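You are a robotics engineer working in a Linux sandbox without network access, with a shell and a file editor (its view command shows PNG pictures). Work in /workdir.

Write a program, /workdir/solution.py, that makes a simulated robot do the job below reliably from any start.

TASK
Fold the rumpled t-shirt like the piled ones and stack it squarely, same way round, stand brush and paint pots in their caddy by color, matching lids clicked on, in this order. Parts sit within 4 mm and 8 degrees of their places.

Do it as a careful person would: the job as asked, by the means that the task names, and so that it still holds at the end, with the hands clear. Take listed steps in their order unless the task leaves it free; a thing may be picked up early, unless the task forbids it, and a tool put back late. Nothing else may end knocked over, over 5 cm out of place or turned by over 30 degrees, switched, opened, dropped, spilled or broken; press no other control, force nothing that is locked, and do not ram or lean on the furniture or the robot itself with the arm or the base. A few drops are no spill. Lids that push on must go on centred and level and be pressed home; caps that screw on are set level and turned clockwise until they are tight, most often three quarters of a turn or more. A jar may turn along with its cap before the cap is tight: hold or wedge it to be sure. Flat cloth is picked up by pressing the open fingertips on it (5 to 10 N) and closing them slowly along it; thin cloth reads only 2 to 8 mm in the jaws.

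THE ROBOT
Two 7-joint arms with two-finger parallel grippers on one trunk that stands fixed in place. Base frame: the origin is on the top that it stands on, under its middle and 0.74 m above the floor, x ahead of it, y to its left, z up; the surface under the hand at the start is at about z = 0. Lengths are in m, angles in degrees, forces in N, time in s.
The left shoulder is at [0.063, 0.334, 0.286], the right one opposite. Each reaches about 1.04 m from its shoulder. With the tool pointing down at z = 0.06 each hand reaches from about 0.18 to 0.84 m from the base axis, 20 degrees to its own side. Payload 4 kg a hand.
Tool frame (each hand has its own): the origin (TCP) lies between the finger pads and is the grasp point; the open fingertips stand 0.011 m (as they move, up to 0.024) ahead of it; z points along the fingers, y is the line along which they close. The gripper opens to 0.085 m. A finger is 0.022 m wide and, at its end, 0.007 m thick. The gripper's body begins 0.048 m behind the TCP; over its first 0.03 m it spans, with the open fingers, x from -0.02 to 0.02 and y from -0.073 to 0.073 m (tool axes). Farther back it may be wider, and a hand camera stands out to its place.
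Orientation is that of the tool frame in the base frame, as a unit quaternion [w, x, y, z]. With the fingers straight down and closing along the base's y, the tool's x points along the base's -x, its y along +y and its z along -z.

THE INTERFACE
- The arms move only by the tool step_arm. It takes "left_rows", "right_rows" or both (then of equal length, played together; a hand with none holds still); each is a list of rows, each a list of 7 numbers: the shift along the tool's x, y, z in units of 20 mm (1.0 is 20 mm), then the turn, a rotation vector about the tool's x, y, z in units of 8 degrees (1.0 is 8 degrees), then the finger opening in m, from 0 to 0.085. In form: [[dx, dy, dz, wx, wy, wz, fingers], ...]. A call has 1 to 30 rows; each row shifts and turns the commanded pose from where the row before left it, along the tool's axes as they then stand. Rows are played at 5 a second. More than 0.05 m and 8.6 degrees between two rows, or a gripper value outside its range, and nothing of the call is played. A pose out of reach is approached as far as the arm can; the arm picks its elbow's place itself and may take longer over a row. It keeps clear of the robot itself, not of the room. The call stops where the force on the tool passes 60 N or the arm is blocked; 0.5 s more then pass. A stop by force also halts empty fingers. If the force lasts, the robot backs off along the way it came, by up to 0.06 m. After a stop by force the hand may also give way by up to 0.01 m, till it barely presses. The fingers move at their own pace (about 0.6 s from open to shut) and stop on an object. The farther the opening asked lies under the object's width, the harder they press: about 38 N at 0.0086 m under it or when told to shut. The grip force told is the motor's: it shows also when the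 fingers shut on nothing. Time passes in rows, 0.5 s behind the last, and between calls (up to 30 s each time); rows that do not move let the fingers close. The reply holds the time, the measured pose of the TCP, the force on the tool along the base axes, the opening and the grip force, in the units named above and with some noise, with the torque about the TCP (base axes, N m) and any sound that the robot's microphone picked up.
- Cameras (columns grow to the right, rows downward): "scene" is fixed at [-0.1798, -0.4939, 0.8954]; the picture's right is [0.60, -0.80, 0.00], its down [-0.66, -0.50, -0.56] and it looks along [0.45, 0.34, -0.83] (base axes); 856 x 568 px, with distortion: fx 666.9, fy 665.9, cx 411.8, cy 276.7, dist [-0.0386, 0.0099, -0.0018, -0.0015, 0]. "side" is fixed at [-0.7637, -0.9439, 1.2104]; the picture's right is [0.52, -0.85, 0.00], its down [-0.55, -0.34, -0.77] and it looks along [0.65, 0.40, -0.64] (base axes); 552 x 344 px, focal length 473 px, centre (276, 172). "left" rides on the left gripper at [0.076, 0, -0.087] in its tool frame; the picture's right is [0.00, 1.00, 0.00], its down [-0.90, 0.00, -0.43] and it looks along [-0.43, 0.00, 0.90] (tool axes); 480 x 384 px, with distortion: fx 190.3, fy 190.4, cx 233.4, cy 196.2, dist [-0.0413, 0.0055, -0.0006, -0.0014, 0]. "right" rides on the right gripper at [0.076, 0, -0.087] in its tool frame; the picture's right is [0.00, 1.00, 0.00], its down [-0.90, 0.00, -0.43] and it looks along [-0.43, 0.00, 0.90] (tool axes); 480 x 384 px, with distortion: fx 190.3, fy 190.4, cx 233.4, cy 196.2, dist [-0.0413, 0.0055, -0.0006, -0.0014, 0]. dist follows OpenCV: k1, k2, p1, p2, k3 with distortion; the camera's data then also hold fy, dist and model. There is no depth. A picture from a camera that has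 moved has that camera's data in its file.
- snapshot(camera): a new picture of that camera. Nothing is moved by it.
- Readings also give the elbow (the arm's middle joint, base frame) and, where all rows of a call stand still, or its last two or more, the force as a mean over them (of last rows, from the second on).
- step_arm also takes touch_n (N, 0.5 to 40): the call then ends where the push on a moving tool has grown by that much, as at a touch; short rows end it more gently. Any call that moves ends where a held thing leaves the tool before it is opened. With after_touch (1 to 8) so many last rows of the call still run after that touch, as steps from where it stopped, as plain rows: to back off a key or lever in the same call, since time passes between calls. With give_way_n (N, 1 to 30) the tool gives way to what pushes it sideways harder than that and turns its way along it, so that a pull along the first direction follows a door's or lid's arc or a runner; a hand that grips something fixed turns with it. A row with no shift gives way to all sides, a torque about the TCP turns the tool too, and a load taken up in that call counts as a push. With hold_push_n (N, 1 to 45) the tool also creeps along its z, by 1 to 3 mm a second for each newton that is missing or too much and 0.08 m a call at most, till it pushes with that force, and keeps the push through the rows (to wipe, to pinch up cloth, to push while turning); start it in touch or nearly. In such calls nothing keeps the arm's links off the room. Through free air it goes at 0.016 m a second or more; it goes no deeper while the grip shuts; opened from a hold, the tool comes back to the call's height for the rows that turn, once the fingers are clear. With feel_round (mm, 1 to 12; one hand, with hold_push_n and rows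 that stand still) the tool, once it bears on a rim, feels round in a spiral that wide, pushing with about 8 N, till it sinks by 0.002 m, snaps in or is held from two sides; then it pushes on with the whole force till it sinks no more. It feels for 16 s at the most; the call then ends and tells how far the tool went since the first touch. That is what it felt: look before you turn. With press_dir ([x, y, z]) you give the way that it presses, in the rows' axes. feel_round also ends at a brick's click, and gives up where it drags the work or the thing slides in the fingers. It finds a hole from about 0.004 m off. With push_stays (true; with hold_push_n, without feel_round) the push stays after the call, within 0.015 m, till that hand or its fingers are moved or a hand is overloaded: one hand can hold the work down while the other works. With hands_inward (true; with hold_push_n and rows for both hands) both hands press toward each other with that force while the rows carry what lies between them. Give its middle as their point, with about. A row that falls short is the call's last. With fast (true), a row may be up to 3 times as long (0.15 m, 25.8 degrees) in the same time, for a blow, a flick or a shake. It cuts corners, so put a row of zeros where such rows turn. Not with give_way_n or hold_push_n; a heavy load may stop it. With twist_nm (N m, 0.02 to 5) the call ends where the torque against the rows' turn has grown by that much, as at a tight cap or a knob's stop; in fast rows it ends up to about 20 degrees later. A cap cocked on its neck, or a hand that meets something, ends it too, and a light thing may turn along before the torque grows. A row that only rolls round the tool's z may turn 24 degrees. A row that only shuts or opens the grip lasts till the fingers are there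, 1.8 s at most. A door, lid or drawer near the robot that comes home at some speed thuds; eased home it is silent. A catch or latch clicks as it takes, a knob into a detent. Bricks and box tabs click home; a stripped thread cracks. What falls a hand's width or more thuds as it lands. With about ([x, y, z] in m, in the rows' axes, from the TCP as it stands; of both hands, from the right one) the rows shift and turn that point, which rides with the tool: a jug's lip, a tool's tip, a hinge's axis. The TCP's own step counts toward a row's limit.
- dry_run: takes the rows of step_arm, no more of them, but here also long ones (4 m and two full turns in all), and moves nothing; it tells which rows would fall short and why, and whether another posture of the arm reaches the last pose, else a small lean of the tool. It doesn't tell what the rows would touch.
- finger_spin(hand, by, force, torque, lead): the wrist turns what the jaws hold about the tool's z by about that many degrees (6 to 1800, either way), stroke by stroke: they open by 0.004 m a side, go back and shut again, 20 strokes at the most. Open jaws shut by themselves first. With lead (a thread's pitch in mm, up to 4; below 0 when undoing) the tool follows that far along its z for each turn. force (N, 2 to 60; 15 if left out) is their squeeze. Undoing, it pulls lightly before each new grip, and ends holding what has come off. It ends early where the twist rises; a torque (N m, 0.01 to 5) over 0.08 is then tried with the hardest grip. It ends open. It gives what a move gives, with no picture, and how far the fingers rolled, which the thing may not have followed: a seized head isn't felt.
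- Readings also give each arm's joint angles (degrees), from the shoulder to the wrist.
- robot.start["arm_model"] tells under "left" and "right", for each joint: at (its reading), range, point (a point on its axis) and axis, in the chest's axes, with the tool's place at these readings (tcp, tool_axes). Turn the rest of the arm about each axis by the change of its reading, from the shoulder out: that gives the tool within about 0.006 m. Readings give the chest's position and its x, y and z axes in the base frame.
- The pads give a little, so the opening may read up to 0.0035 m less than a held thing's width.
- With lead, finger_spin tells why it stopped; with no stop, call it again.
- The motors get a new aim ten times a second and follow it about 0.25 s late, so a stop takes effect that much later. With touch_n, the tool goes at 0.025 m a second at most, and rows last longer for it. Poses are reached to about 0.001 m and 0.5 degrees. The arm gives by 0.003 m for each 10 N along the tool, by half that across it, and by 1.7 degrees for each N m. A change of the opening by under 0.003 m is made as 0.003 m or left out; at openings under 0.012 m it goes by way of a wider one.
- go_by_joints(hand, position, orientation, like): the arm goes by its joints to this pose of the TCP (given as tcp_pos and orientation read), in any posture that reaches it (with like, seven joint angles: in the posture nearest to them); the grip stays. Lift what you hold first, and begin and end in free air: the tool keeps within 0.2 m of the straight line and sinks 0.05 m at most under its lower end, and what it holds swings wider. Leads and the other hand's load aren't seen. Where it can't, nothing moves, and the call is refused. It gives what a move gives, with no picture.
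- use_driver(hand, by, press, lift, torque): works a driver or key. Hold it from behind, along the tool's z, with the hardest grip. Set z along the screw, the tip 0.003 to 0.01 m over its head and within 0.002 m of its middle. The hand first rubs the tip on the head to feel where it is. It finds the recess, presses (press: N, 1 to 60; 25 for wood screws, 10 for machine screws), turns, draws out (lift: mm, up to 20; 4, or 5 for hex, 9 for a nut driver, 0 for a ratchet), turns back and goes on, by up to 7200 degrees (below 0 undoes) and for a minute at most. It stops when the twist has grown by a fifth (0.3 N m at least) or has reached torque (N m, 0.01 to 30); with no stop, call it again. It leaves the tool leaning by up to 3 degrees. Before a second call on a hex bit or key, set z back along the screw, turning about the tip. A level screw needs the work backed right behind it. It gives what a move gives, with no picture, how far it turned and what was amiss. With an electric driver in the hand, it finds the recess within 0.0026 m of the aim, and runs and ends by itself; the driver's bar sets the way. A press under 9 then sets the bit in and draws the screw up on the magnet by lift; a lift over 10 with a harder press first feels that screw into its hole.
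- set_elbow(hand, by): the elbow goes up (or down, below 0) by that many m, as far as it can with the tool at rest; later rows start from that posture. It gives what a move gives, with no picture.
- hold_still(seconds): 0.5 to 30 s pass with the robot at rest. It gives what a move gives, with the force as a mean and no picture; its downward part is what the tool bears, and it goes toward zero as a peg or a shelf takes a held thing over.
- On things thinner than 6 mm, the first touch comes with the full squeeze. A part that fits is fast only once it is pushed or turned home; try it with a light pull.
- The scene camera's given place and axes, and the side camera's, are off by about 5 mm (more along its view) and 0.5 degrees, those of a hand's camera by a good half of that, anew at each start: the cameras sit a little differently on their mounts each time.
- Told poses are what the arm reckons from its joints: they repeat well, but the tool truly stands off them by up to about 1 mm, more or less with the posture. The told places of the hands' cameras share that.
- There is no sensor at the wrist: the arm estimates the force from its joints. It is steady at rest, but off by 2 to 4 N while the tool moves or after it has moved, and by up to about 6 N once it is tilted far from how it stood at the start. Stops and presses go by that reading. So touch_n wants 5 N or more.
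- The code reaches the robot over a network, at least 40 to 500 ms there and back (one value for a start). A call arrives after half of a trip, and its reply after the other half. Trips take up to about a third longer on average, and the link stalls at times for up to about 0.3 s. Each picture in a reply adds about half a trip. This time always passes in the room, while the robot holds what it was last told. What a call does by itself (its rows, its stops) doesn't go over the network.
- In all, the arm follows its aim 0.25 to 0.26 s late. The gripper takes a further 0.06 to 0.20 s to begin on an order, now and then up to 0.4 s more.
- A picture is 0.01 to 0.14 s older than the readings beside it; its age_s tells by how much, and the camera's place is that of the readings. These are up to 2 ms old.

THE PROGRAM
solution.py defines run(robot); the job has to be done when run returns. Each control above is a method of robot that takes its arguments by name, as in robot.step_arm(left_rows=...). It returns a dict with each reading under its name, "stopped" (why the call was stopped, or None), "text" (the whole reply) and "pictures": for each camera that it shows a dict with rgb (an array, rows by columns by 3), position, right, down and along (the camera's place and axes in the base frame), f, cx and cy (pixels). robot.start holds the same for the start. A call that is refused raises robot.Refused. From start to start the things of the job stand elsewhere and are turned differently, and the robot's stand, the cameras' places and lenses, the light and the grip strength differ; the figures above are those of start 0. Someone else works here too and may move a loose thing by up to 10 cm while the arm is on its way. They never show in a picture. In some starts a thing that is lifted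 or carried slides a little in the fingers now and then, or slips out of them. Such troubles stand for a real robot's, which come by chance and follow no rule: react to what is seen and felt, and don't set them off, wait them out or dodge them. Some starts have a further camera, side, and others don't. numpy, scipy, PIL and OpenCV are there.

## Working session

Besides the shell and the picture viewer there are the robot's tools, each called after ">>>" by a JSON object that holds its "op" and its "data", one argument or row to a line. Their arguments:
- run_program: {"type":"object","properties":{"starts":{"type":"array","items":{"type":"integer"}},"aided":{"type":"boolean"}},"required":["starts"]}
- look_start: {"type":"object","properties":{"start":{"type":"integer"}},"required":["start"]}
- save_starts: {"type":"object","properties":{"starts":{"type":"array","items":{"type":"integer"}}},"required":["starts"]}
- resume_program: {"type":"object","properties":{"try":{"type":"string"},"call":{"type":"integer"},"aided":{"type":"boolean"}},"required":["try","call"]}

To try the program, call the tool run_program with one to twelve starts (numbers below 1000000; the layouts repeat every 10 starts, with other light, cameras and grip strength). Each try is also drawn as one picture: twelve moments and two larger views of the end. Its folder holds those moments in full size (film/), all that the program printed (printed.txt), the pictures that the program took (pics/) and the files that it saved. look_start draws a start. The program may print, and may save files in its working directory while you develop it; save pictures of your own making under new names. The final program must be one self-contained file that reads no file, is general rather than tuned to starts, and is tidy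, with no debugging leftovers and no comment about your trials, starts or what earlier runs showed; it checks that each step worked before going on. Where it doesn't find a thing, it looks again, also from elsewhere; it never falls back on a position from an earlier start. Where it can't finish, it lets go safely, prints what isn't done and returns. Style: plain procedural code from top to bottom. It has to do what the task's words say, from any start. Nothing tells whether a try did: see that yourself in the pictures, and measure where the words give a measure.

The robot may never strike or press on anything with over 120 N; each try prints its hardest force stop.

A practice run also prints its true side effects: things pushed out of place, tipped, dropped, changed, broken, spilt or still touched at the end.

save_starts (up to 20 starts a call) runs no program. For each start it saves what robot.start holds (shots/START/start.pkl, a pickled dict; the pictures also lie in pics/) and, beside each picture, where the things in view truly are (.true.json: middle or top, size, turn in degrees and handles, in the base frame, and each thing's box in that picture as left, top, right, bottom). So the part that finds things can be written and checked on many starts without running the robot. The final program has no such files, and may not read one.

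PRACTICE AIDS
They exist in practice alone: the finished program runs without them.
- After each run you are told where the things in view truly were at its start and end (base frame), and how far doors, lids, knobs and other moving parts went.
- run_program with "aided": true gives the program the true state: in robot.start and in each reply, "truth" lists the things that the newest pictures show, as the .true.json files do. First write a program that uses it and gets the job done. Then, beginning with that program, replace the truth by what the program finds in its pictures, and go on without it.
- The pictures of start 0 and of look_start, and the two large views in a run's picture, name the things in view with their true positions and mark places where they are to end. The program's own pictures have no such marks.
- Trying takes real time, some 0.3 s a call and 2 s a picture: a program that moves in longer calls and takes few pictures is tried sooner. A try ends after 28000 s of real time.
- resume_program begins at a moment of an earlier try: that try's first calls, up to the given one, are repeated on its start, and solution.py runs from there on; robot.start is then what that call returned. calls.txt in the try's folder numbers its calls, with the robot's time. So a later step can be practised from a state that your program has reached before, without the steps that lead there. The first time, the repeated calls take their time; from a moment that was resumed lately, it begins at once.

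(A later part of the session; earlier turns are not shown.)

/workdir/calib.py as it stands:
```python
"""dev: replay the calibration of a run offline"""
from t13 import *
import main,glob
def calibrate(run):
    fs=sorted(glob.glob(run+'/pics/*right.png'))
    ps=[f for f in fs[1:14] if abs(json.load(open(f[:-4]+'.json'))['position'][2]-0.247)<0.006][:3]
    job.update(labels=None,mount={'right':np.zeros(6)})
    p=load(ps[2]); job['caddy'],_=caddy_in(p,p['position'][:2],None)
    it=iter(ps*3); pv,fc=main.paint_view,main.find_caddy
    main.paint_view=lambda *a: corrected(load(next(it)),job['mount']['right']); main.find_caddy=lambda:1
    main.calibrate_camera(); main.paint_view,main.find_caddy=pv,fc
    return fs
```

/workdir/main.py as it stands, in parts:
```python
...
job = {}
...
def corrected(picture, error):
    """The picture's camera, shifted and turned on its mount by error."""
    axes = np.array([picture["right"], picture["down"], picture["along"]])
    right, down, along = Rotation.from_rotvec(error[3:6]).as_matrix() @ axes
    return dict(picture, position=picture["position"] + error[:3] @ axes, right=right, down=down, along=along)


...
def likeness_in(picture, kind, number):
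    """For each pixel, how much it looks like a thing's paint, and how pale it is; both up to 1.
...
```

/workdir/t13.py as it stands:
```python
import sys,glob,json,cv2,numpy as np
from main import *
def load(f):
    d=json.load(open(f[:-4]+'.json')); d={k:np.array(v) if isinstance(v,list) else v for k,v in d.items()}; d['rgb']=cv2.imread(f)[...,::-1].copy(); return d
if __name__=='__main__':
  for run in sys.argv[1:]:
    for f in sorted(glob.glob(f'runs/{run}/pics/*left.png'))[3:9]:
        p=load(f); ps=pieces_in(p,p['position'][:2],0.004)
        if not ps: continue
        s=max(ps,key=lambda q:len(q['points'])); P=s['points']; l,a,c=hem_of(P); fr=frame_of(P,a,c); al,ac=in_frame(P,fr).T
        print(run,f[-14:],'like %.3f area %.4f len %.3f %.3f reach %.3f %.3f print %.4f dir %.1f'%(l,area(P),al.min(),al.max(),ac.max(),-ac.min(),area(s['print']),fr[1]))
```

>>> {"op": "run_program", "data": {
  "starts": [0,2,4,8,10,12,1,3,9],
  "aided": true
}}

```text
start 0: the program ran to its end; ended at 326 s after 232 calls; force stops 0; side effects: none; picture: runs/062_start0/film.png
truly, at the start (base frame, m): purple t-shirt middle [0.14, -0.099, 0.032], its own corners (two of the hem, then the upper outer ends) [[0.094, -0.18, 0.004], [0.162, -0.13, 0.001], [0.242, -0.096, 0.003], [0.052, -0.063, 0.009]], the middle of its top edge [0.165, -0.012, 0.01], 22% lying open; orange paint pot middle [0.364, -0.435, 0.028], turned -45.0 degrees; black paint pot middle [0.415, -0.486, 0.028], turned -45.0 degrees; green paint pot middle [0.313, -0.384, 0.028], turned -45.0 degrees; stencil brush middle [0.272, -0.527, 0.042], turned -45.0 degrees; orange pot lid middle [0.37, -0.537, 0.012], turned -45.0 degrees; black pot lid middle [0.262, -0.429, 0.012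], turned -45.0 degrees; green pot lid middle [0.316, -0.483, 0.012], turned -45.0 degrees; paint caddy middle [0.428, -0.371, 0.018], turned -45.0 degrees; paint board middle [0.357, -0.442, 0.003], turned -45.0 degrees; orange napkin middle [0.737, -0.148, 0.014], its own corners [[0.801, -0.157, 0.001], [0.782, -0.065, 0.004], [0.633, -0.167, 0.001], [0.773, -0.258, 0.001]], 34% lying open
truly, at the end (base frame, m): purple t-shirt middle [0.14, -0.099, 0.032], its own corners (two of the hem, then the upper outer ends) [[0.094, -0.18, 0.004], [0.162, -0.13, 0.001], [0.242, -0.096, 0.003], [0.052, -0.063, 0.009]], the middle of its top edge [0.165, -0.012, 0.01], 22% lying open; orange paint pot middle [0.364, -0.435, 0.028], turned -45.0 degrees; black paint pot middle [0.419, -0.485, 0.028], turned -45.0 degrees; green paint pot middle [0.313, -0.384, 0.028], turned -45.0 degrees; stencil brush middle [0.353, -0.514, 0.014], turned 119.0 degrees; orange pot lid middle [0.371, -0.54, 0.012], turned -46.0 degrees; black pot lid middle [0.262, -0.429, 0.012], turned -45.0 degrees; green pot lid middle [0.315, -0.483, 0.012], turned -45.0 degrees; paint caddy middle [0.428, -0.371, 0.018], turned -45.0 degrees; paint board middle [0.357, -0.442, 0.003], turned -45.0 degrees; orange napkin middle [0.737, -0.148, 0.014], its own corners [[0.801, -0.157, 0.001], [0.782, -0.065, 0.004], [0.633, -0.167, 0.001], [0.773, -0.258, 0.001]], 34% lying open
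Stopped: a brush does not go into its hole. Not done: stand the brush and the pots in the caddy; click the lids on.

start 2: the program ran to its end; ended at 232 s after 192 calls; force stops 0; side effects: none; picture: runs/062_start2/film.png
truly, at the start (base frame, m): purple t-shirt middle [0.069, -0.169, 0.032], its own corners (two of the hem, then the upper outer ends) [[0.023, -0.251, 0.004], [0.091, -0.201, 0.001], [0.172, -0.167, 0.003], [-0.018, -0.134, 0.009]], the middle of its top edge [0.094, -0.082, 0.01], 22% lying open; orange paint pot middle [0.293, -0.506, 0.028], turned -45.0 degrees; black paint pot middle [0.344, -0.556, 0.028], turned -45.0 degrees; green paint pot middle [0.243, -0.455, 0.028], turned -45.0 degrees; stencil brush middle [0.202, -0.598, 0.042], turned -45.0 degrees; orange pot lid middle [0.299, -0.607, 0.012], turned -45.0 degrees; black pot lid middle [0.192, -0.5, 0.012], turned -45.0 degrees; green pot lid middle [0.245, -0.554, 0.012], turned -45.0 degrees; orange napkin middle [0.666, -0.219, 0.014], its own corners [[0.731, -0.228, 0.001], [0.711, -0.136, 0.004], [0.562, -0.237, 0.001], [0.702, -0.329, 0.001]], 34% lying open; paint board middle [0.286, -0.513, 0.003], turned -45.0 degrees
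truly, at the end (base frame, m): purple t-shirt middle [0.069, -0.169, 0.032], its own corners (two of the hem, then the upper outer ends) [[0.023, -0.251, 0.004], [0.091, -0.201, 0.001], [0.172, -0.167, 0.003], [-0.018, -0.134, 0.009]], the middle of its top edge [0.094, -0.082, 0.01], 22% lying open; orange paint pot middle [0.31, -0.384, 0.034], turned -46.0 degrees; black paint pot middle [0.349, -0.424, 0.034], turned -46.0 degrees; green paint pot middle [0.388, -0.464, 0.034], turned -56.0 degrees; stencil brush middle [0.422, -0.5, 0.046], turned -45.0 degrees; orange pot lid middle [0.31, -0.384, 0.055], turned -46.0 degrees; black pot lid middle [0.349, -0.424, 0.055], turned -45.0 degrees; green pot lid middle [0.388, -0.464, 0.055], turned -46.0 degrees; paint caddy middle [0.358, -0.442, 0.018], turned -45.0 degrees; paint board middle [0.287, -0.513, 0.003], turned -45.0 degrees; folded purple t-shirt middle [-0.094, 0.21, 0.03], turned -65.0 degrees

start 4: the program ran to its end; ended at 375 s after 276 calls; force stops 0; side effects: none; picture: runs/062_start4/film.png
truly, at the start (base frame, m): purple t-shirt middle [0.14, -0.169, 0.032], its own corners (two of the hem, then the upper outer ends) [[0.094, -0.251, 0.004], [0.162, -0.201, 0.001], [0.242, -0.167, 0.003], [0.052, -0.134, 0.009]], the middle of its top edge [0.165, -0.082, 0.01], 22% lying open; orange paint pot middle [0.364, -0.506, 0.028], turned -45.0 degrees; black paint pot middle [0.415, -0.556, 0.028], turned -45.0 degrees; green paint pot middle [0.313, -0.455, 0.028], turned -45.0 degrees; stencil brush middle [0.272, -0.598, 0.042], turned -45.0 degrees; orange pot lid middle [0.37, -0.607, 0.012], turned -45.0 degrees; black pot lid middle [0.262, -0.5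, 0.012], turned -45.0 degrees; green pot lid middle [0.316, -0.554, 0.012], turned -45.0 degrees; paint caddy middle [0.428, -0.442, 0.018], turned -45.0 degrees; paint board middle [0.357, -0.513, 0.003], turned -45.0 degrees; orange napkin middle [0.737, -0.219, 0.014], its own corners [[0.801, -0.228, 0.001], [0.782, -0.136, 0.004], [0.633, -0.237, 0.001], [0.773, -0.329, 0.001]], 34% lying open
truly, at the end (base frame, m): purple t-shirt middle [0.14, -0.169, 0.032], its own corners (two of the hem, then the upper outer ends) [[0.094, -0.251, 0.004], [0.162, -0.201, 0.001], [0.242, -0.167, 0.003], [0.052, -0.134, 0.009]], the middle of its top edge [0.165, -0.082, 0.01], 22% lying open; orange paint pot middle [0.387, -0.383, 0.034], turned -132.0 degrees; black paint pot middle [0.427, -0.422, 0.034], turned -45.0 degrees; green paint pot middle [0.468, -0.46, 0.034], turned -66.0 degrees; stencil brush middle [0.503, -0.495, 0.046], turned -43.0 degrees; orange pot lid middle [0.387, -0.383, 0.055], turned -46.0 degrees; black pot lid middle [0.427, -0.422, 0.055], turned -45.0 degrees; green pot lid middle [0.468, -0.46, 0.055], turned -46.0 degrees; paint caddy middle [0.437, -0.44, 0.018], turned -44.0 degrees; paint board middle [0.358, -0.513, 0.003], turned -45.0 degrees; folded purple t-shirt middle [-0.064, 0.188, 0.03], turned -52.0 degrees; folded purple t-shirt middle [-0.063, 0.194, 0.01], turned -54.0 degrees; orange napkin middle [0.737, -0.219, 0.014], its own corners [[0.801, -0.228, 0.001], [0.782, -0.136, 0.004], [0.633, -0.237, 0.001], [0.773, -0.329, 0.001]], 34% lying open

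start 8: the program ran to its end; ended at 450 s after 299 calls; force stops 0; side effects: none; picture: runs/062_start8/film.png
truly, at the start (base frame, m): purple t-shirt middle [0.14, -0.099, 0.032], its own corners (two of the hem, then the upper outer ends) [[0.094, -0.18, 0.004], [0.162, -0.13, 0.001], [0.242, -0.096, 0.003], [0.052, -0.063, 0.009]], the middle of its top edge [0.165, -0.012, 0.01], 22% lying open; orange paint pot middle [0.364, -0.435, 0.028], turned -45.0 degrees; black paint pot middle [0.415, -0.486, 0.028], turned -45.0 degrees; green paint pot middle [0.313, -0.384, 0.028], turned -45.0 degrees; stencil brush middle [0.272, -0.527, 0.042], turned -45.0 degrees; orange pot lid middle [0.37, -0.537, 0.012], turned -45.0 degrees; black pot lid middle [0.262, -0.429, 0.012], turned -45.0 degrees; green pot lid middle [0.316, -0.483, 0.012], turned -45.0 degrees; paint board middle [0.357, -0.442, 0.003], turned -45.0 degrees; paint caddy middle [0.428, -0.371, 0.018], turned -45.0 degrees
truly, at the end (base frame, m): purple t-shirt middle [0.14, -0.099, 0.032], its own corners (two of the hem, then the upper outer ends) [[0.094, -0.18, 0.004], [0.162, -0.13, 0.001], [0.242, -0.096, 0.003], [0.052, -0.063, 0.009]], the middle of its top edge [0.165, -0.012, 0.01], 22% lying open; orange paint pot middle [0.38, -0.311, 0.034], turned -43.0 degrees; black paint pot middle [0.419, -0.352, 0.034], turned 168.0 degrees; green paint pot middle [0.459, -0.392, 0.034], turned -43.0 degrees; stencil brush middle [0.493, -0.426, 0.046], turned -46.0 degrees; orange pot lid middle [0.38, -0.311, 0.055], turned -41.0 degrees; black pot lid middle [0.419, -0.352, 0.055], turned -41.0 degrees; green pot lid middle [0.459, -0.392, 0.055],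 turned -42.0 degrees; paint caddy middle [0.429, -0.37, 0.018], turned -45.0 degrees; paint board middle [0.358, -0.442, 0.003], turned -45.0 degrees; orange napkin middle [0.737, -0.148, 0.014], its own corners [[0.801, -0.157, 0.001], [0.782, -0.065, 0.004], [0.633, -0.167, 0.001], [0.773, -0.258, 0.001]], 34% lying open

start 10: the program ran to its end; ended at 382 s after 277 calls; force stops 0; side effects: none; picture: runs/062_start10/film.png
truly, at the start (base frame, m): purple t-shirt middle [0.14, -0.099, 0.032], its own corners (two of the hem, then the upper outer ends) [[0.094, -0.18, 0.004], [0.162, -0.13, 0.001], [0.242, -0.096, 0.003], [0.052, -0.063, 0.009]], the middle of its top edge [0.165, -0.012, 0.01], 22% lying open; orange paint pot middle [0.364, -0.435, 0.028], turned -45.0 degrees; black paint pot middle [0.415, -0.486, 0.028], turned -45.0 degrees; green paint pot middle [0.313, -0.384, 0.028], turned -45.0 degrees; stencil brush middle [0.272, -0.527, 0.042], turned -45.0 degrees; orange pot lid middle [0.37, -0.537, 0.012], turned -45.0 degrees; black pot lid middle [0.262, -0.429, 0.012], turned -45.0 degrees; green pot lid middle [0.316, -0.483, 0.012], turned -45.0 degrees; paint board middle [0.357, -0.442, 0.003], turned -45.0 degrees; paint caddy middle [0.428, -0.371, 0.018], turned -45.0 degrees
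truly, at the end (base frame, m): purple t-shirt middle [0.14, -0.099, 0.032], its own corners (two of the hem, then the upper outer ends) [[0.094, -0.18, 0.004], [0.162, -0.13, 0.001], [0.242, -0.096, 0.003], [0.052, -0.063, 0.009]], the middle of its top edge [0.165, -0.012, 0.01], 22% lying open; orange paint pot middle [0.383, -0.314, 0.034], turned -174.0 degrees; black paint pot middle [0.423, -0.354, 0.034], turned -44.0 degrees; green paint pot middle [0.463, -0.393, 0.034], turned -82.0 degrees; stencil brush middle [0.497, -0.429, 0.046], turned -45.0 degrees; orange pot lid middle [0.383, -0.314, 0.055], turned -44.0 degrees; black pot lid middle [0.423, -0.354, 0.055], turned -45.0 degrees; green pot lid middle [0.463, -0.393, 0.055], turned -44.0 degrees; paint caddy middle [0.432, -0.372, 0.018], turned -45.0 degrees; paint board middle [0.358, -0.442, 0.003], turned -45.0 degrees; orange napkin middle [0.737, -0.148, 0.014], its own corners [[0.801, -0.157, 0.001], [0.782, -0.065, 0.004], [0.633, -0.167, 0.001], [0.773, -0.258, 0.001]], 34% lying open

start 12: the program ran to its end; ended at 377 s after 219 calls; force stops 6, the hardest at 80 N; side effects: none; picture: runs/062_start12/film.png
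truly, at the start (base frame, m): purple t-shirt middle [0.069, -0.169, 0.032], its own corners (two of the hem, then the upper outer ends) [[0.023, -0.251, 0.004], [0.091, -0.201, 0.001], [0.172, -0.167, 0.003], [-0.018, -0.134, 0.009]], the middle of its top edge [0.094, -0.082, 0.01], 22% lying open; orange paint pot middle [0.293, -0.506, 0.028], turned -45.0 degrees; black paint pot middle [0.344, -0.556, 0.028], turned -45.0 degrees; green paint pot middle [0.243, -0.455, 0.028], turned -45.0 degrees; stencil brush middle [0.202, -0.598, 0.042], turned -45.0 degrees; orange pot lid middle [0.299, -0.607, 0.012], turned -45.0 degrees; black pot lid middle [0.192, -0.5, 0.012], turned -45.0 degrees; green pot lid middle [0.245, -0.554, 0.012], turned -45.0 degrees; paint board middle [0.286, -0.513, 0.003], turned -45.0 degrees
truly, at the end (base frame, m): purple t-shirt middle [0.069, -0.169, 0.032], its own corners (two of the hem, then the upper outer ends) [[0.023, -0.251, 0.004], [0.091, -0.201, 0.001], [0.172, -0.167, 0.003], [-0.018, -0.134, 0.009]], the middle of its top edge [0.094, -0.082, 0.01], 22% lying open; orange paint pot middle [0.293, -0.505, 0.028], turned -45.0 degrees; black paint pot middle [0.344, -0.556, 0.028], turned -45.0 degrees; green paint pot middle [0.242, -0.454, 0.028], turned -45.0 degrees; stencil brush middle [0.399, -0.151, 0.036], turned -153.0 degrees; orange pot lid middle [0.299, -0.607, 0.012], turned -45.0 degrees; black pot lid middle [0.191, -0.5, 0.012], turned -45.0 degrees; green pot lid middle [0.245, -0.553, 0.012], turned -45.0 degrees; orange napkin middle [0.666, -0.219, 0.014], its own corners [[0.731, -0.228, 0.001], [0.711, -0.136, 0.004], [0.562, -0.237, 0.001], [0.702, -0.329, 0.001]], 34% lying open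; folded purple t-shirt middle [-0.094, 0.21, 0.03], turned -65.0 degrees
Stopped: a brush is not to be seen. Not done: stand the brush and the pots in the caddy; click the lids on.

start 1: the program ran to its end; ended at 544 s after 330 calls; force stops 0; side effects: none; picture: runs/062_start1/film.png
truly, at the start (base frame, m): purple t-shirt middle [0.104, -0.134, 0.032], its own corners (two of the hem, then the upper outer ends) [[0.059, -0.216, 0.004], [0.127, -0.165, 0.001], [0.207, -0.132, 0.003], [0.017, -0.099, 0.009]], the middle of its top edge [0.129, -0.047, 0.01], 22% lying open; orange paint pot middle [0.329, -0.47, 0.028], turned -45.0 degrees; black paint pot middle [0.38, -0.521, 0.028], turned -45.0 degrees; green paint pot middle [0.278, -0.419, 0.028], turned -45.0 degrees; stencil brush middle [0.237, -0.562, 0.042], turned -45.0 degrees; orange pot lid middle [0.334, -0.572, 0.012], turned -45.0 degrees; black pot lid middle [0.227, -0.465, 0.012], turned -45.0 degrees; green pot lid middle [0.281, -0.518, 0.012], turned -45.0 degrees; paint caddy middle [0.392, -0.407, 0.018], turned -45.0 degrees; paint board middle [0.322, -0.477, 0.003], turned -45.0 degrees; orange napkin middle [0.701, -0.183, 0.014], its own corners [[0.766, -0.192, 0.001], [0.746, -0.101, 0.004], [0.598, -0.202, 0.001], [0.738, -0.294, 0.001]], 34% lying open
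truly, at the end (base frame, m): purple t-shirt middle [0.104, -0.134, 0.032], its own corners (two of the hem, then the upper outer ends) [[0.059, -0.216, 0.004], [0.127, -0.165, 0.001], [0.207, -0.132, 0.003], [0.017, -0.099, 0.009]], the middle of its top edge [0.129, -0.047, 0.01], 22% lying open; orange paint pot middle [0.343, -0.349, 0.034], turned -45.0 degrees; black paint pot middle [0.384, -0.388, 0.034], turned -45.0 degrees; green paint pot middle [0.422, -0.427, 0.034], turned -45.0 degrees; stencil brush middle [0.457, -0.464, 0.046], turned -45.0 degrees; orange pot lid middle [0.441, -0.148, 0.006], turned 105.0 degrees; black pot lid middle [0.227, -0.465, 0.012], turned -45.0 degrees; green pot lid middle [0.281, -0.518, 0.012], turned -45.0 degrees; paint caddy middle [0.393, -0.407, 0.018], turned -45.0 degrees; paint board middle [0.322, -0.477, 0.003], turned -45.0 degrees
Stopped: a lid does not click on. Not done: click the lids on.

start 3: the program ran to its end; ended at 758 s after 498 calls; force stops 0; side effects: none; picture: runs/062_start3/film.png
truly, at the start (base frame, m): purple t-shirt middle [0.14, -0.169, 0.032], its own corners (two of the hem, then the upper outer ends) [[0.094, -0.251, 0.004], [0.162, -0.201, 0.001], [0.242, -0.167, 0.003], [0.052, -0.134, 0.009]], the middle of its top edge [0.165, -0.082, 0.01], 22% lying open; orange paint pot middle [0.364, -0.506, 0.028], turned -45.0 degrees; black paint pot middle [0.415, -0.556, 0.028], turned -45.0 degrees; green paint pot middle [0.313, -0.455, 0.028], turned -45.0 degrees; stencil brush middle [0.272, -0.598, 0.042], turned -45.0 degrees; orange pot lid middle [0.37, -0.607, 0.012], turned -45.0 degrees; black pot lid middle [0.262, -0.5, 0.012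], turned -45.0 degrees; green pot lid middle [0.316, -0.554, 0.012], turned -45.0 degrees; paint caddy middle [0.428, -0.442, 0.018], turned -45.0 degrees; paint board middle [0.357, -0.513, 0.003], turned -45.0 degrees
truly, at the end (base frame, m): purple t-shirt middle [0.14, -0.169, 0.032], its own corners (two of the hem, then the upper outer ends) [[0.094, -0.251, 0.004], [0.162, -0.201, 0.001], [0.242, -0.167, 0.003], [0.052, -0.134, 0.009]], the middle of its top edge [0.165, -0.082, 0.01], 22% lying open; orange paint pot middle [0.381, -0.383, 0.034], turned -46.0 degrees; black paint pot middle [0.421, -0.423, 0.034], turned -46.0 degrees; green paint pot middle [0.46, -0.463, 0.034], turned -46.0 degrees; stencil brush middle [0.493, -0.498, 0.046], turned 134.0 degrees; orange pot lid middle [0.381, -0.383, 0.055], turned 9.0 degrees; black pot lid middle [0.421, -0.423, 0.055], turned 4.0 degrees; green pot lid middle [0.456, -0.141, 0.006], turned -47.0 degrees; paint caddy middle [0.429, -0.442, 0.018], turned -45.0 degrees; paint board middle [0.357, -0.513, 0.003], turned -45.0 degrees
Stopped: a lid does not click on. Not done: click the lids on.

start 9: the program ran to its end; ended at 274 s after 192 calls; force stops 0; side effects: none; picture: runs/062_start9/film.png
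truly, at the start (base frame, m): purple t-shirt middle [0.069, -0.169, 0.032], its own corners (two of the hem, then the upper outer ends) [[0.023, -0.251, 0.004], [0.091, -0.201, 0.001], [0.172, -0.167, 0.003], [-0.018, -0.134, 0.009]], the middle of its top edge [0.094, -0.082, 0.01], 22% lying open; orange paint pot middle [0.293, -0.506, 0.028], turned -45.0 degrees; black paint pot middle [0.344, -0.556, 0.028], turned -45.0 degrees; green paint pot middle [0.243, -0.455, 0.028], turned -45.0 degrees; stencil brush middle [0.202, -0.598, 0.042], turned -45.0 degrees; orange pot lid middle [0.299, -0.607, 0.012], turned -45.0 degrees; black pot lid middle [0.192, -0.5, 0.012], turned -45.0 degrees; green pot lid middle [0.245, -0.554, 0.012], turned -45.0 degrees; orange napkin middle [0.666, -0.219, 0.014], its own corners [[0.731, -0.228, 0.001], [0.711, -0.136, 0.004], [0.562, -0.237, 0.001], [0.702, -0.329, 0.001]], 34% lying open; paint board middle [0.286, -0.513, 0.003], turned -45.0 degrees
truly, at the end (base frame, m): purple t-shirt middle [0.069, -0.169, 0.032], its own corners (two of the hem, then the upper outer ends) [[0.023, -0.251, 0.004], [0.091, -0.201, 0.001], [0.172, -0.167, 0.003], [-0.018, -0.134, 0.009]], the middle of its top edge [0.094, -0.082, 0.01], 22% lying open; orange paint pot middle [0.307, -0.383, 0.034], turned -45.0 degrees; black paint pot middle [0.346, -0.423, 0.034], turned -45.0 degrees; green paint pot middle [0.385, -0.463, 0.034], turned -45.0 degrees; stencil brush middle [0.421, -0.498, 0.046], turned -23.0 degrees; orange pot lid middle [0.303, -0.417, 0.054], turned -20.0 degrees; black pot lid middle [0.192, -0.5, 0.012], turned -45.0 degrees; green pot lid middle [0.245, -0.554, 0.012], turned -45.0 degrees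; orange napkin middle [0.668, -0.215, 0.013], its own corners [[0.74, -0.225, 0.001], [0.71, -0.128, 0.003], [0.562, -0.237, 0.001], [0.7, -0.332, 0.001]], 36% lying open; paint caddy middle [0.357, -0.442, 0.018], turned -45.0 degrees
Stopped: a lid is not to be seen. Not done: click the lids on.
```

```bash
cd /workdir; for n in 0 12 9; do echo == $n; grep -E "^(PLAN|DROPPED|TRUTH|SEE_FROM|SET_RIGHT|GRIP .*False|TURN_OVER|PRESS_LID|TARGET_FOR.*None)|STOP (?!.*touch)" runs/062_start$n/log.txt | cut -c1-190 | awk '/DROPPED/{p=1} p' | head -44; done; grep STOP runs/062_start12/log.txt | grep -v touch | cut -c1-260
```

```text
== 0
DROPPED brush 3 0.51
SEE_FROM_THREE_SIDES brush 3 [ 0.3324 -0.5147  0.078 ] -> ([ 0.3563 -0.5148  0.0152], [-0.8441 -0.4792 -0.2408])
TRUTH brush 3 ('caddy', array([ 0.046, -0.153]), 'at', [0.353, -0.514, 0.014], 'tilt', 91)
GRIP 0.0720 [  0.3538  -0.5105   0.0635 299.5829  -0.       0.       0.072 ] -> False
SET_RIGHT brush 3 [ 0.3563 -0.5148  0.0152] [-0.8441 -0.4792 -0.2408] -> [ 0.3563 -0.5148  0.0152]
SEE_FROM_THREE_SIDES brush 3 [ 0.3344 -0.5147  0.078 ] -> ([ 0.3561 -0.5148  0.0158], [-0.8426 -0.4783 -0.2475])
TRUTH brush 3 ('caddy', array([ 0.046, -0.153]), 'at', [0.353, -0.514, 0.014], 'tilt', 91)
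GRIP 0.0720 [  0.3536  -0.5104   0.0597 299.579   -0.       0.       0.072 ] -> False
SET_RIGHT brush 3 [ 0.3561 -0.5148  0.0158] [-0.8426 -0.4783 -0.2475] -> [ 0.3561 -0.5148  0.0158]
SEE_FROM_THREE_SIDES brush 3 [ 0.3343 -0.5148  0.078 ] -> ([ 0.3559 -0.5146  0.0162], [-0.84   -0.483  -0.2473])
TRUTH brush 3 ('caddy', array([ 0.046, -0.154]), 'at', [0.353, -0.514, 0.014], 'tilt', 91)
GRIP 0.0720 [  0.3535  -0.5103   0.0601 299.897   -0.       0.       0.072 ] -> False
SET_RIGHT brush 3 [ 0.3559 -0.5146  0.0162] [-0.84   -0.483  -0.2473] -> [ 0.3559 -0.5146  0.0162]
SEE_FROM_THREE_SIDES brush 3 [ 0.3346 -0.5147  0.078 ] -> ([ 0.3561 -0.5141  0.0155], [-0.8303 -0.4994 -0.2474])
TRUTH brush 3 ('caddy', array([ 0.047, -0.154]), 'at', [0.353, -0.514, 0.014], 'tilt', 91)
GRIP 0.0720 [  0.3535  -0.5098   0.0597 301.0262  -0.       0.       0.072 ] -> False
SET_RIGHT brush 3 [ 0.3561 -0.5141  0.0155] [-0.8303 -0.4994 -0.2474] -> [ 0.3561 -0.5141  0.0155]
SEE_FROM_THREE_SIDES brush 3 [ 0.3339 -0.5148  0.078 ] -> ([ 0.3559 -0.5143  0.0154], [-0.8294 -0.504  -0.2411])
TRUTH brush 3 ('caddy', array([ 0.046, -0.153]), 'at', [0.353, -0.514, 0.014], 'tilt', 91)
GRIP 0.0720 [  0.3533  -0.51     0.0602 301.2853  -0.       0.       0.072 ] -> False
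SET_RIGHT brush 3 [ 0.3559 -0.5143  0.0154] [-0.8294 -0.504  -0.2411] -> [ 0.3559 -0.5143  0.0154]
SEE_FROM_THREE_SIDES brush 3 [ 0.3343 -0.5143  0.078 ] -> ([ 0.3564 -0.5145  0.0156], [-0.8352 -0.4943 -0.2412])
TRUTH brush 3 ('caddy', array([ 0.046, -0.153]), 'at', [0.353, -0.514, 0.014], 'tilt', 91)
GRIP 0.0720 [  0.3539  -0.5102   0.0597 300.6183  -0.       0.       0.072 ] -> False
SET_RIGHT brush 3 [ 0.3564 -0.5145  0.0156] [-0.8352 -0.4943 -0.2412] -> [ 0.3564 -0.5145  0.0156]
SEE_FROM_THREE_SIDES brush 3 [ 0.3343 -0.5146  0.078 ] -> ([ 0.3561 -0.5143  0.0151], [-0.8242 -0.5119 -0.2421])
TRUTH brush 3 ('caddy', array([ 0.047, -0.153]), 'at', [0.353, -0.514, 0.014], 'tilt', 91)
GRIP 0.0720 [  0.3535  -0.5101   0.06   301.8434  -0.       0.       0.072 ] -> False
SET_RIGHT brush 3 [ 0.3561 -0.5143  0.0151] [-0.8242 -0.5119 -0.2421] -> [ 0.3561 -0.5143  0.0151]
SEE_FROM_THREE_SIDES brush 3 [ 0.3344 -0.5145  0.078 ] -> ([ 0.3562 -0.5149  0.0153], [-0.837  -0.4879 -0.2477])
TRUTH brush 3 ('caddy', array([ 0.047, -0.153]), 'at', [0.353, -0.514, 0.014], 'tilt', 91)
GRIP 0.0720 [  0.3537  -0.5106   0.0604 300.2358  -0.       0.       0.072 ] -> False
SET_RIGHT brush 3 [ 0.3562 -0.5149  0.0153] [-0.837  -0.4879 -0.2477] -> [ 0.3562 -0.5149  0.0153]
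SEE_FROM_THREE_SIDES brush 3 [ 0.3341 -0.5145  0.078 ] -> ([ 0.3558 -0.5143  0.0165], [-0.8281 -0.505  -0.2435])
TRUTH brush 3 ('caddy', array([ 0.046, -0.153]), 'at', [0.353, -0.514, 0.014], 'tilt', 91)
GRIP 0.0720 [  0.3532  -0.51     0.0596 301.3765  -0.       0.       0.072 ] -> False
SET_RIGHT brush 3 [ 0.3558 -0.5143  0.0165] [-0.8281 -0.505  -0.2435] -> [ 0.3558 -0.5143  0.0165]
== 12
DROPPED brush 3 0.57
SEE_FROM_THREE_SIDES brush 3 [ 0.3264 -0.4779  0.078 ] -> ([ 0.3213 -0.4678  0.0209], [ 0.4465 -0.8676 -0.2187])
TRUTH brush 3 ('caddy', array([ 0.029, -0.054]), 'at', [0.339, -0.5, 0.015], 'tilt', 91)
GRIP 0.0720 [ 0.3168 -0.4701  0.0447 27.2311 -0.      0.      0.072 ] -> False
SET_RIGHT brush 3 [ 0.3213 -0.4678  0.0209] [ 0.4465 -0.8676 -0.2187] -> [ 0.3213 -0.4678  0.0209]
SEE_FROM_THREE_SIDES brush 3 [ 0.3267 -0.4773  0.078 ] -> ([ 0.322  -0.4673  0.0206], [ 0.4327 -0.8723 -0.2278])
TRUTH brush 3 ('caddy', array([ 0.002, -0.046]), 'at', [0.34, -0.5, 0.014], 'tilt', 91)
GRIP 0.0720 [ 0.3175 -0.4695  0.0448 26.3852 -0.      0.      0.072 ] -> False
SET_RIGHT brush 3 [ 0.322  -0.4673  0.0206] [ 0.4327 -0.8723 -0.2278] -> [ 0.322  -0.4673  0.0206]
SEE_FROM_THREE_SIDES brush 3 [ 0.3222 -0.4817  0.078 ] -> ([ 0.315  -0.4724  0.0209], [ 0.5219 -0.828  -0.205 ])
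TRUTH brush 3 ('caddy', array([-0.025, -0.046]), 'at', [0.336, -0.503, 0.015], 'tilt', 91)
GRIP 0.0720 [ 0.3108 -0.4751  0.0447 32.2244 -0.      0.      0.072 ] -> False
SET_RIGHT brush 3 [ 0.315  -0.4724  0.0209] [ 0.5219 -0.828  -0.205 ] -> [ 0.315  -0.4724  0.0209]
SEE_FROM_THREE_SIDES brush 3 [ 0.3206 -0.4825  0.078 ] -> ([ 0.3123 -0.4743  0.0218], [ 0.594  -0.7731 -0.2223])
TRUTH brush 3 ('caddy', array([-0.056, -0.047]), 'at', [0.335, -0.504, 0.014], 'tilt', 91)
GRIP 0.0720 [ 0.3123 -0.4743  0.0376 37.5341 -0.      0.      0.072 ] -> False
SET_RIGHT brush 3 [ 0.3123 -0.4743  0.0218] [ 0.594  -0.7731 -0.2223] -> [ 0.3123 -0.4743  0.0218]
SEE_FROM_THREE_SIDES brush 3 [ 0.3175 -0.4764  0.078 ] -> ([ 0.3075 -0.469   0.0217], [ 0.6452 -0.729  -0.2286])
TRUTH brush 3 ('caddy', array([-0.085, -0.053]), 'at', [0.332, -0.497, 0.014], 'tilt', 91)
GRIP 0.0720 [ 0.3075 -0.469   0.0375 41.5102 -0.      0.      0.072 ] -> False
SET_RIGHT brush 3 [ 0.3075 -0.469   0.0217] [ 0.6452 -0.729  -0.2286] -> [ 0.3075 -0.469   0.0217]
SEE_FROM_THREE_SIDES brush 3 [ 0.3134 -0.4706  0.078 ] -> ([ 0.3036 -0.4626  0.0213], [ 0.6272 -0.7441 -0.2299])
TRUTH brush 3 ('caddy', array([-0.092, -0.051]), 'at', [0.328, -0.49, 0.014], 'tilt', 91)
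SET_RIGHT brush 3 [ 0.3036 -0.4626  0.0213] [ 0.6272 -0.7441 -0.2299] -> [ 0.3949 -0.1469  0.072 ]
== 9
DROPPED brush 3 0.81
SEE_FROM_THREE_SIDES brush 3 [ 0.396  -0.5089  0.102 ] -> None
TRUTH brush 3 ('caddy', array([ 0.077, -0.02 ]), 'at', [0.396, -0.51, 0.066], 'tilt', 0)
TRUTH pot 0 ('caddy', array([ 0.002, -0.091]), 'at', [0.293, -0.506, 0.028], 'tilt', 0)
TRUTH pot 1 ('caddy', array([ 0.074, -0.09 ]), 'at', [0.344, -0.557, 0.028], 'tilt', 0)
TRUTH pot 2 ('caddy', array([-0.069, -0.09 ]), 'at', [0.243, -0.455, 0.028], 'tilt', 0)
TRUTH lid 0 ('caddy', array([ 0.079, -0.157]), 'at', [0.299, -0.607, 0.012], 'tilt', 0)
DROPPED lid 0 0.88
SEE_FROM_THREE_SIDES lid 0 [ 0.2967 -0.4179  0.03  ] -> None
#116 t=194.8 rt=275  r[0.4863, -0.5654, 0.1457] F[-0.2, -1.1, -0.9] o=0.0836/0.0 q3=-76 ev=-0.34 STOP stopped in row 1 (right hand): the force on the tool passed its limit at 64 N (the readings are from 
#132 t=223.8 rt=306  r[0.3159, -0.4767, 0.0461] F[1.1, 1.5, -1.9] o=0.0/0.0 q3=-12 ev=-0.18 STOP stopped in row 1 (right hand): the force on the tool passed its limit at 60 N (the readings are from 
#138 t=237.8 rt=319  r[0.4597, -0.56, 0.1591] F[0.2, -0.8, -1.4] o=0.0836/0.1 q3=-81 ev=-0.35 STOP stopped in row 3 (right hand): the arm was blocked (forearm on something outside) ['the right forearm leant on something, up to 51 N', 'hardest press of base, tr
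#140 t=239.5 rt=321  r[0.4796, -0.5705, 0.1489] F[0.2, 0.2, -1.0] o=0.0836/0.2 q3=-79 ev=-0.35 STOP stopped in row 2 (right hand): the force on the tool passed its limit at 72 N (the readings are from ['the right forearm leant on something, up to 15 N', 'harde
#162 t=280.8 rt=368  r[0.472, -0.5687, 0.1597] F[-0.5, 2.8, -0.2] o=0.0828/0.1 q3=-85 ev=-0.35 STOP stopped in row 3 (right hand): the arm was blocked (hand on something outside) ['the right forearm leant on something, up to 37 N', 'hardest press of base, trun
#164 t=282.4 rt=370  r[0.4802, -0.5712, 0.1537] F[-0.1, -0.9, -3.7] o=0.0828/0.0 q3=-85 ev=-0.36 STOP stopped in row 2 (right hand): the force on the tool passed its limit at 68 N (the readings are from ['hardest press of base, trunk or arm so far: 40 N']
#191 t=333.9 rt=435  r[0.4788, -0.5719, 0.157] F[0.1, -2.0, -0.1] o=0.0287/0.1 q3=-77 ev=-0.34 STOP stopped in row 3 (right hand): the force on the tool passed its limit at 61 N (the readings are from ['hardest press of base, trunk or arm so far: 40 N']
#193 t=335.4 rt=437  r[0.4784, -0.5718, 0.1537] F[0.0, -1.4, -0.2] o=0.0287/0.0 q3=-76 ev=-0.34 STOP stopped in row 1 (right hand): the force on the tool passed its limit at 80 N (the readings are from ['hardest press of base, trunk or arm so far: 40 N']grep: warning: ? at start of expression
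grep: warning: ? at start of expression
grep: warning: ? at start of expression
```

```bash
cd /workdir; for n in 2 4 8 10; do echo == $n; grep -E "^(DROPPED|TRUTH|SEE_FROM|SET_RIGHT|GRIP .*False|TURN_OVER|PRESS_LID)" runs/062_start$n/log.txt | grep -v " lid " | cut -c1-170 | awk '/DROPPED/{p=1} p' | head -30; done
```

```text
== 2
DROPPED pot 0 0.68
SEE_FROM_THREE_SIDES pot 0 [ 0.2981 -0.6058  0.03  ] -> None
SEE_FROM_THREE_SIDES pot 0 [ 0.3049 -0.4132  0.074 ] -> ([ 0.3049 -0.4143  0.0514], [-0.0099  0.0606  0.9981])
TRUTH pot 0 ('caddy', array([-0.057, -0.018]), 'at', [0.304, -0.413, 0.052], 'tilt', 0)
TRUTH pot 1 ('caddy', array([ 0.074, -0.089]), 'at', [0.344, -0.557, 0.028], 'tilt', 0)
DROPPED pot 1 0.69
SEE_FROM_THREE_SIDES pot 1 [ 0.3485 -0.4588  0.074 ] -> ([ 0.3477 -0.4588  0.052 ], [ 0.0143 -0.0028  0.9999])
TRUTH pot 1 ('caddy', array([ 0.006, -0.018]), 'at', [0.348, -0.459, 0.052], 'tilt', 0)
TRUTH pot 2 ('caddy', array([-0.069, -0.092]), 'at', [0.243, -0.455, 0.028], 'tilt', 0)
DROPPED pot 2 0.84
== 4
DROPPED pot 0 0.88
SEE_FROM_THREE_SIDES pot 0 [ 0.3693 -0.605   0.03  ] -> None
SEE_FROM_THREE_SIDES pot 0 [ 0.3781 -0.3524  0.074 ] -> ([ 0.3798 -0.3765  0.0396], [-0.0235  0.7531  0.6575])
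TRUTH pot 0 ('caddy', array([-0.081,  0.008]), 'at', [0.379, -0.376, 0.04], 'tilt', 51)
SET_RIGHT pot 0 [ 0.3798 -0.3765  0.0396] [-0.0235  0.7531  0.6575] -> [ 0.4309 -0.1122  0.044 ]
TRUTH pot 0 ('caddy', array([-0.247,  0.235]), 'at', [0.423, -0.101, 0.022], 'tilt', 0)
TRUTH pot 1 ('caddy', array([ 0.071, -0.094]), 'at', [0.415, -0.557, 0.028], 'tilt', 0)
DROPPED pot 1 0.75
SEE_FROM_THREE_SIDES pot 1 [ 0.4218 -0.4431  0.074 ] -> ([ 0.4212 -0.4421  0.0524], [ 0.0141 -0.0318  0.9994])
TRUTH pot 1 ('caddy', array([-0.007, -0.009]), 'at', [0.421, -0.443, 0.052], 'tilt', 0)
TRUTH pot 2 ('caddy', array([-0.074, -0.095]), 'at', [0.313, -0.455, 0.028], 'tilt', 0)
DROPPED pot 2 0.89
SEE_FROM_THREE_SIDES pot 2 [ 0.3144 -0.549   0.03  ] -> None
SEE_FROM_THREE_SIDES pot 2 [ 0.4584 -0.457   0.03  ] -> ([ 0.4699 -0.4627  0.0402], [ 0.7546 -0.2394  0.6109])
TRUTH pot 2 ('caddy', array([0.04 , 0.011]), 'at', [0.468, -0.462, 0.04], 'tilt', 52)
SET_RIGHT pot 2 [ 0.4699 -0.4627  0.0402] [ 0.7546 -0.2394  0.6109] -> [ 0.4309 -0.1122  0.044 ]
TRUTH pot 2 ('caddy', array([-0.237,  0.236]), 'at', [0.428, -0.105, 0.022], 'tilt', 0)
== 8
DROPPED pot 0 0.7
SEE_FROM_THREE_SIDES pot 0 [ 0.3671 -0.5333  0.03  ] -> None
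SEE_FROM_THREE_SIDES pot 0 [ 0.372  -0.3402  0.074 ] -> None
TRUTH pot 0 ('caddy', array([-0.061, -0.015]), 'at', [0.373, -0.339, 0.052], 'tilt', 0)
TRUTH pot 1 ('caddy', array([ 0.074, -0.09 ]), 'at', [0.415, -0.486, 0.028], 'tilt', 0)
DROPPED pot 1 0.9
SEE_FROM_THREE_SIDES pot 1 [ 0.4182 -0.3602  0.03  ] -> ([ 0.4162 -0.3448  0.0414], [0.1396 0.8077 0.5727])
TRUTH pot 1 ('caddy', array([-0.024,  0.012]), 'at', [0.417, -0.345, 0.041], 'tilt', 56)
SET_RIGHT pot 1 [ 0.4162 -0.3448  0.0414] [0.1396 0.8077 0.5727] -> [ 0.4726 -0.0719  0.044 ]
TRUTH pot 1 ('caddy', array([-0.181,  0.246]), 'at', [0.471, -0.068, 0.022], 'tilt', 0)
TRUTH pot 2 ('caddy', array([-0.07, -0.09]), 'at', [0.313, -0.384, 0.028], 'tilt', 0)
DROPPED pot 2 0.7
SEE_FROM_THREE_SIDES pot 2 [ 0.314  -0.4805  0.03  ] -> None
SEE_FROM_THREE_SIDES pot 2 [ 0.438  -0.4025  0.03  ] -> ([ 0.4368 -0.4015  0.0499], [ 0.3316 -0.9433 -0.0163])
TRUTH pot 2 ('caddy', array([ 0.028, -0.013]), 'at', [0.437, -0.399, 0.05], 'tilt', 90)
SET_RIGHT pot 2 [ 0.4368 -0.4015  0.0499] [ 0.3316 -0.9433 -0.0163] -> [ 0.4726 -0.0719  0.044 ]
TRUTH pot 2 ('caddy', array([-0.186,  0.247]), 'at', [0.468, -0.064, 0.022], 'tilt', 0)
== 10
DROPPED pot 0 0.89
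SEE_FROM_THREE_SIDES pot 0 [ 0.3663 -0.5324  0.03  ] -> None
SEE_FROM_THREE_SIDES pot 0 [ 0.3822 -0.2948  0.03  ] -> ([ 0.3792 -0.3054  0.0403], [0.0492 0.7563 0.6524])
TRUTH pot 0 ('caddy', array([-0.081,  0.011]), 'at', [0.379, -0.306, 0.04], 'tilt', 50)
SET_RIGHT pot 0 [ 0.3792 -0.3054  0.0403] [0.0492 0.7563 0.6524] -> [ 0.4695 -0.0679  0.044 ]
TRUTH pot 0 ('caddy', array([-0.201,  0.246]), 'at', [0.462, -0.056, 0.022], 'tilt', 0)
TRUTH pot 1 ('caddy', array([ 0.072, -0.09 ]), 'at', [0.415, -0.486, 0.028], 'tilt', 0)
DROPPED pot 1 0.66
SEE_FROM_THREE_SIDES pot 1 [ 0.4178 -0.3914  0.074 ] -> ([ 0.4183 -0.3904  0.0526], [-0.0377 -0.0317  0.9988])
TRUTH pot 1 ('caddy', array([ 0.006, -0.022]), 'at', [0.418, -0.392, 0.052], 'tilt', 0)
TRUTH pot 2 ('caddy', array([-0.073, -0.092]), 'at', [0.313, -0.384, 0.028], 'tilt', 0)
DROPPED pot 2 0.85
SEE_FROM_THREE_SIDES pot 2 [ 0.3154 -0.4797  0.03  ] -> None
SEE_FROM_THREE_SIDES pot 2 [ 0.4554 -0.3897  0.03  ] -> ([ 0.4656 -0.3928  0.0411], [ 0.7812 -0.203   0.5904])
TRUTH pot 2 ('caddy', array([0.041, 0.01 ]), 'at', [0.465, -0.394, 0.04], 'tilt', 50)
SET_RIGHT pot 2 [ 0.4656 -0.3928  0.0411] [ 0.7812 -0.203   0.5904] -> [ 0.4695 -0.0679  0.044 ]
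TRUTH pot 2 ('caddy', array([-0.19 ,  0.244]), 'at', [0.469, -0.065, 0.022], 'tilt', 0)
```

```bash
cd /workdir; cat > t41.py <<'EOF'
from calib import *
import re
np.set_printoptions(precision=3,suppress=True,linewidth=200)
def fitviews(run):
    """the picture triples of each three-sided look"""
    fs=calibrate(run); out=[]
    z=[json.load(open(f[:-4]+'.json'))['position'][2] for f in fs]
    i=0
    while i<len(fs)-2:
        if all(abs(z[i+k]-0.237)<0.007 for k in range(3)): out.append(fs[i:i+3]); i+=3
        else: i+=1
    return out
if __name__=='__main__':
    rows=[]
    for run,k,kind,number in (('runs/062_start0',0,'brush',3),('runs/062_start12',0,'brush',3),('runs/062_start12',3,'brush',3),('runs/062_start9',0,'brush',3),('runs/062_start9',-1,'lid',0)):
        V=fitviews(run); print(run,len(V),V[k],job['caddy']); ims=[]
        for f in V[k]:
            p=corrected(load(f),job['mount']['right']); L=likeness_in(p,kind,number)
            for im in (p['rgb'],np.dstack([(L[...,0]+1)*127,(L[...,1]+1)*127,0*L[...,0]]).astype(np.uint8)): ims.append(cv2.resize(im[60:240,130:340],None,fx=1.5,fy=1.5))
        rows.append(np.hstack(ims))
    cv2.imwrite('v/z.png',np.vstack(rows)[...,::-1])
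EOF
python3 t41.py; sed -n '/DROPPED/,$p' runs/062_start12/log.txt | grep -v snap | cut -c1-200 | sed -n 12,42p
```

```text
runs/062_start0 9 ['runs/062_start0/pics/051_right.png', 'runs/062_start0/pics/054_right.png', 'runs/062_start0/pics/056_right.png'] (array([ 0.429, -0.373]), np.float64(-45.001189584099606))
runs/062_start12 7 ['runs/062_start12/pics/053_right.png', 'runs/062_start12/pics/055_right.png', 'runs/062_start12/pics/057_right.png'] (array([ 0.357, -0.442]), np.float64(-45.052457049989215))
runs/062_start12 7 ['runs/062_start12/pics/148_right.png', 'runs/062_start12/pics/150_right.png', 'runs/062_start12/pics/152_right.png'] (array([ 0.357, -0.442]), np.float64(-45.052457049989215))
runs/062_start9 2 ['runs/062_start9/pics/053_right.png', 'runs/062_start9/pics/055_right.png', 'runs/062_start9/pics/058_right.png'] (array([ 0.356, -0.441]), np.float64(-44.986809870055474))
runs/062_start9 2 ['runs/062_start9/pics/159_right.png', 'runs/062_start9/pics/161_right.png', 'runs/062_start9/pics/164_right.png'] (array([ 0.356, -0.441]), np.float64(-44.986809870055474))
#34 t=55.7 rt=74  r[0.2045, -0.64, 0.1347] F[0.9, 0.5, -0.6] o=0.0304/0.0 q3=-27 ev=-0.30  
#36 t=59.0 rt=79  r[0.2916, -0.543, 0.2488] F[1.6, -0.3, -1.8] o=0.0299/0.1 q3=-39 ev=-0.23  
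#38 t=61.5 rt=83  r[0.3375, -0.5224, 0.1351] F[-1.4, 0.1, -1.3] o=0.0304/0.1 q3=-37 ev=-0.25  
#40 t=63.4 rt=85  r[0.3437, -0.518, 0.1354] F[0.1, 0.6, -0.1] o=0.0304/0.0 q3=-37 ev=-0.25  
#42 t=65.2 rt=88  r[0.3435, -0.5148, 0.1498] F[-0.5, 0.0, -3.1] o=0.0304/0.0 q3=-38 ev=-0.24  
#44 t=67.0 rt=92  r[0.3939, -0.4201, 0.1501] F[0.1, -0.8, -3.8] o=0.0304/0.1 q3=-38 ev=-0.20  
#46 t=69.2 rt=95  r[0.2385, -0.4918, 0.1492] F[1.8, 1.1, -1.9] o=0.0304/0.1 q3=-40 ev=-0.23  
SEE_FROM_THREE_SIDES brush 3 [ 0.3264 -0.4779  0.078 ] -> ([ 0.3213 -0.4678  0.0209], [ 0.4465 -0.8676 -0.2187])
FIND_THING brush 3 -> (<pic>, None, ([ 0.3213 -0.4678  0.0209], [ 0.4465 -0.8676 -0.2187]))
TRUTH brush 3 ('caddy', array([ 0.029, -0.054]), 'at', [0.339, -0.5, 0.015], 'tilt', 91)
#48 t=79.5 rt=108  r[0.3084, -0.4719, 0.1506] F[1.4, 1.6, -1.7] o=0.0836/0.2 q3=-1 ev=-0.18  
#49 t=81.5 rt=112  r[0.3169, -0.4702, 0.1063] F[-0.8, -0.1, -1.0] o=0.0836/0.0 q3=3 ev=-0.15  
#50 t=85.4 rt=117 {'touch_n': 9} r[0.318, -0.4696, 0.0407] F[1.3, 1.1, 0.6] o=0.084/1.6 q3=2 ev=-0.14 STOP stopped in row 16 (right hand): touch 
#51 t=86.4 rt=119  r[0.3173, -0.4693, 0.0441] F[0.8, -0.1, -3.3] o=0.0836/0.0 q3=2 ev=-0.14  
#52 t=87.8 rt=121  r[0.3198, -0.4718, 0.0534] F[0.2, 1.2, 19.6] o=0.0/30.0 q3=2 ev=-0.14  
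#53 t=89.8 rt=124  r[0.3199, -0.4718, 0.0531] F[-0.2, -0.5, 0.2] o=0.0836/0.1 q3=2 ev=-0.14  
#54 t=91.2 rt=126  r[0.3182, -0.4702, 0.1272] F[2.0, -0.4, -1.2] o=0.0836/0.1 q3=6 ev=-0.16  
GRIP 0.0720 [ 0.3168 -0.4701  0.0447 27.2311 -0.      0.      0.072 ] -> False
SET_RIGHT brush 3 [ 0.3213 -0.4678  0.0209] [ 0.4465 -0.8676 -0.2187] -> [ 0.3213 -0.4678  0.0209]
TAKE brush 3 -> None
#55 t=97.9 rt=134  r[0.3389, -0.478, 0.1659] F[2.6, -0.2, -2.0] o=0.0836/0.1 q3=-52 ev=-0.26  
#56 t=99.5 rt=137  r[0.3418, -0.4786, 0.171] F[-1.1, -0.4, -2.9] o=0.0836/0.0 q3=-61 ev=-0.28  
#58 t=101.1 rt=139  r[0.3567, -0.5033, 0.17] F[0.7, 0.3, -0.8] o=0.0836/0.1 q3=-59 ev=-0.29  
#60 t=103.4 rt=143  r[0.4425, -0.5367, 0.1548] F[-0.3, -0.7, -1.9] o=0.0836/0.1 q3=-52 ev=-0.27  
IS_SEATED brush 3 -> False
#62 t=104.7 rt=146  r[0.4446, -0.5421, 0.135] F[-1.5, -0.3, -3.3] o=0.0836/0.0 q3=-50 ev=-0.27  
TARGET_FOR brush 3 2 -> [ 0.4363 -0.523   0.03  ]
#64 t=106.6 rt=148  r[0.339, -0.5063, 0.135] F[0.1, -1.4, -2.9] o=0.0836/0.1 q3=-56 ev=-0.29  
#66 t=108.2 rt=151  r[0.3436, -0.5145, 0.1347] F[-0.4, 0.5, -1.7] o=0.0836/0.1 q3=-56 ev=-0.30  
#68 t=109.8 rt=153  r[0.3442, -0.5142, 0.1503] F[0.3, -1.8, -3.7] o=0.0836/0.0 q3=-57 ev=-0.30  
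#70 t=111.6 rt=156  r[0.3934, -0.4192, 0.1503] F[0.2, 0.8, -1.3] o=0.0836/0.0 q3=-55 ev=-0.23  
```

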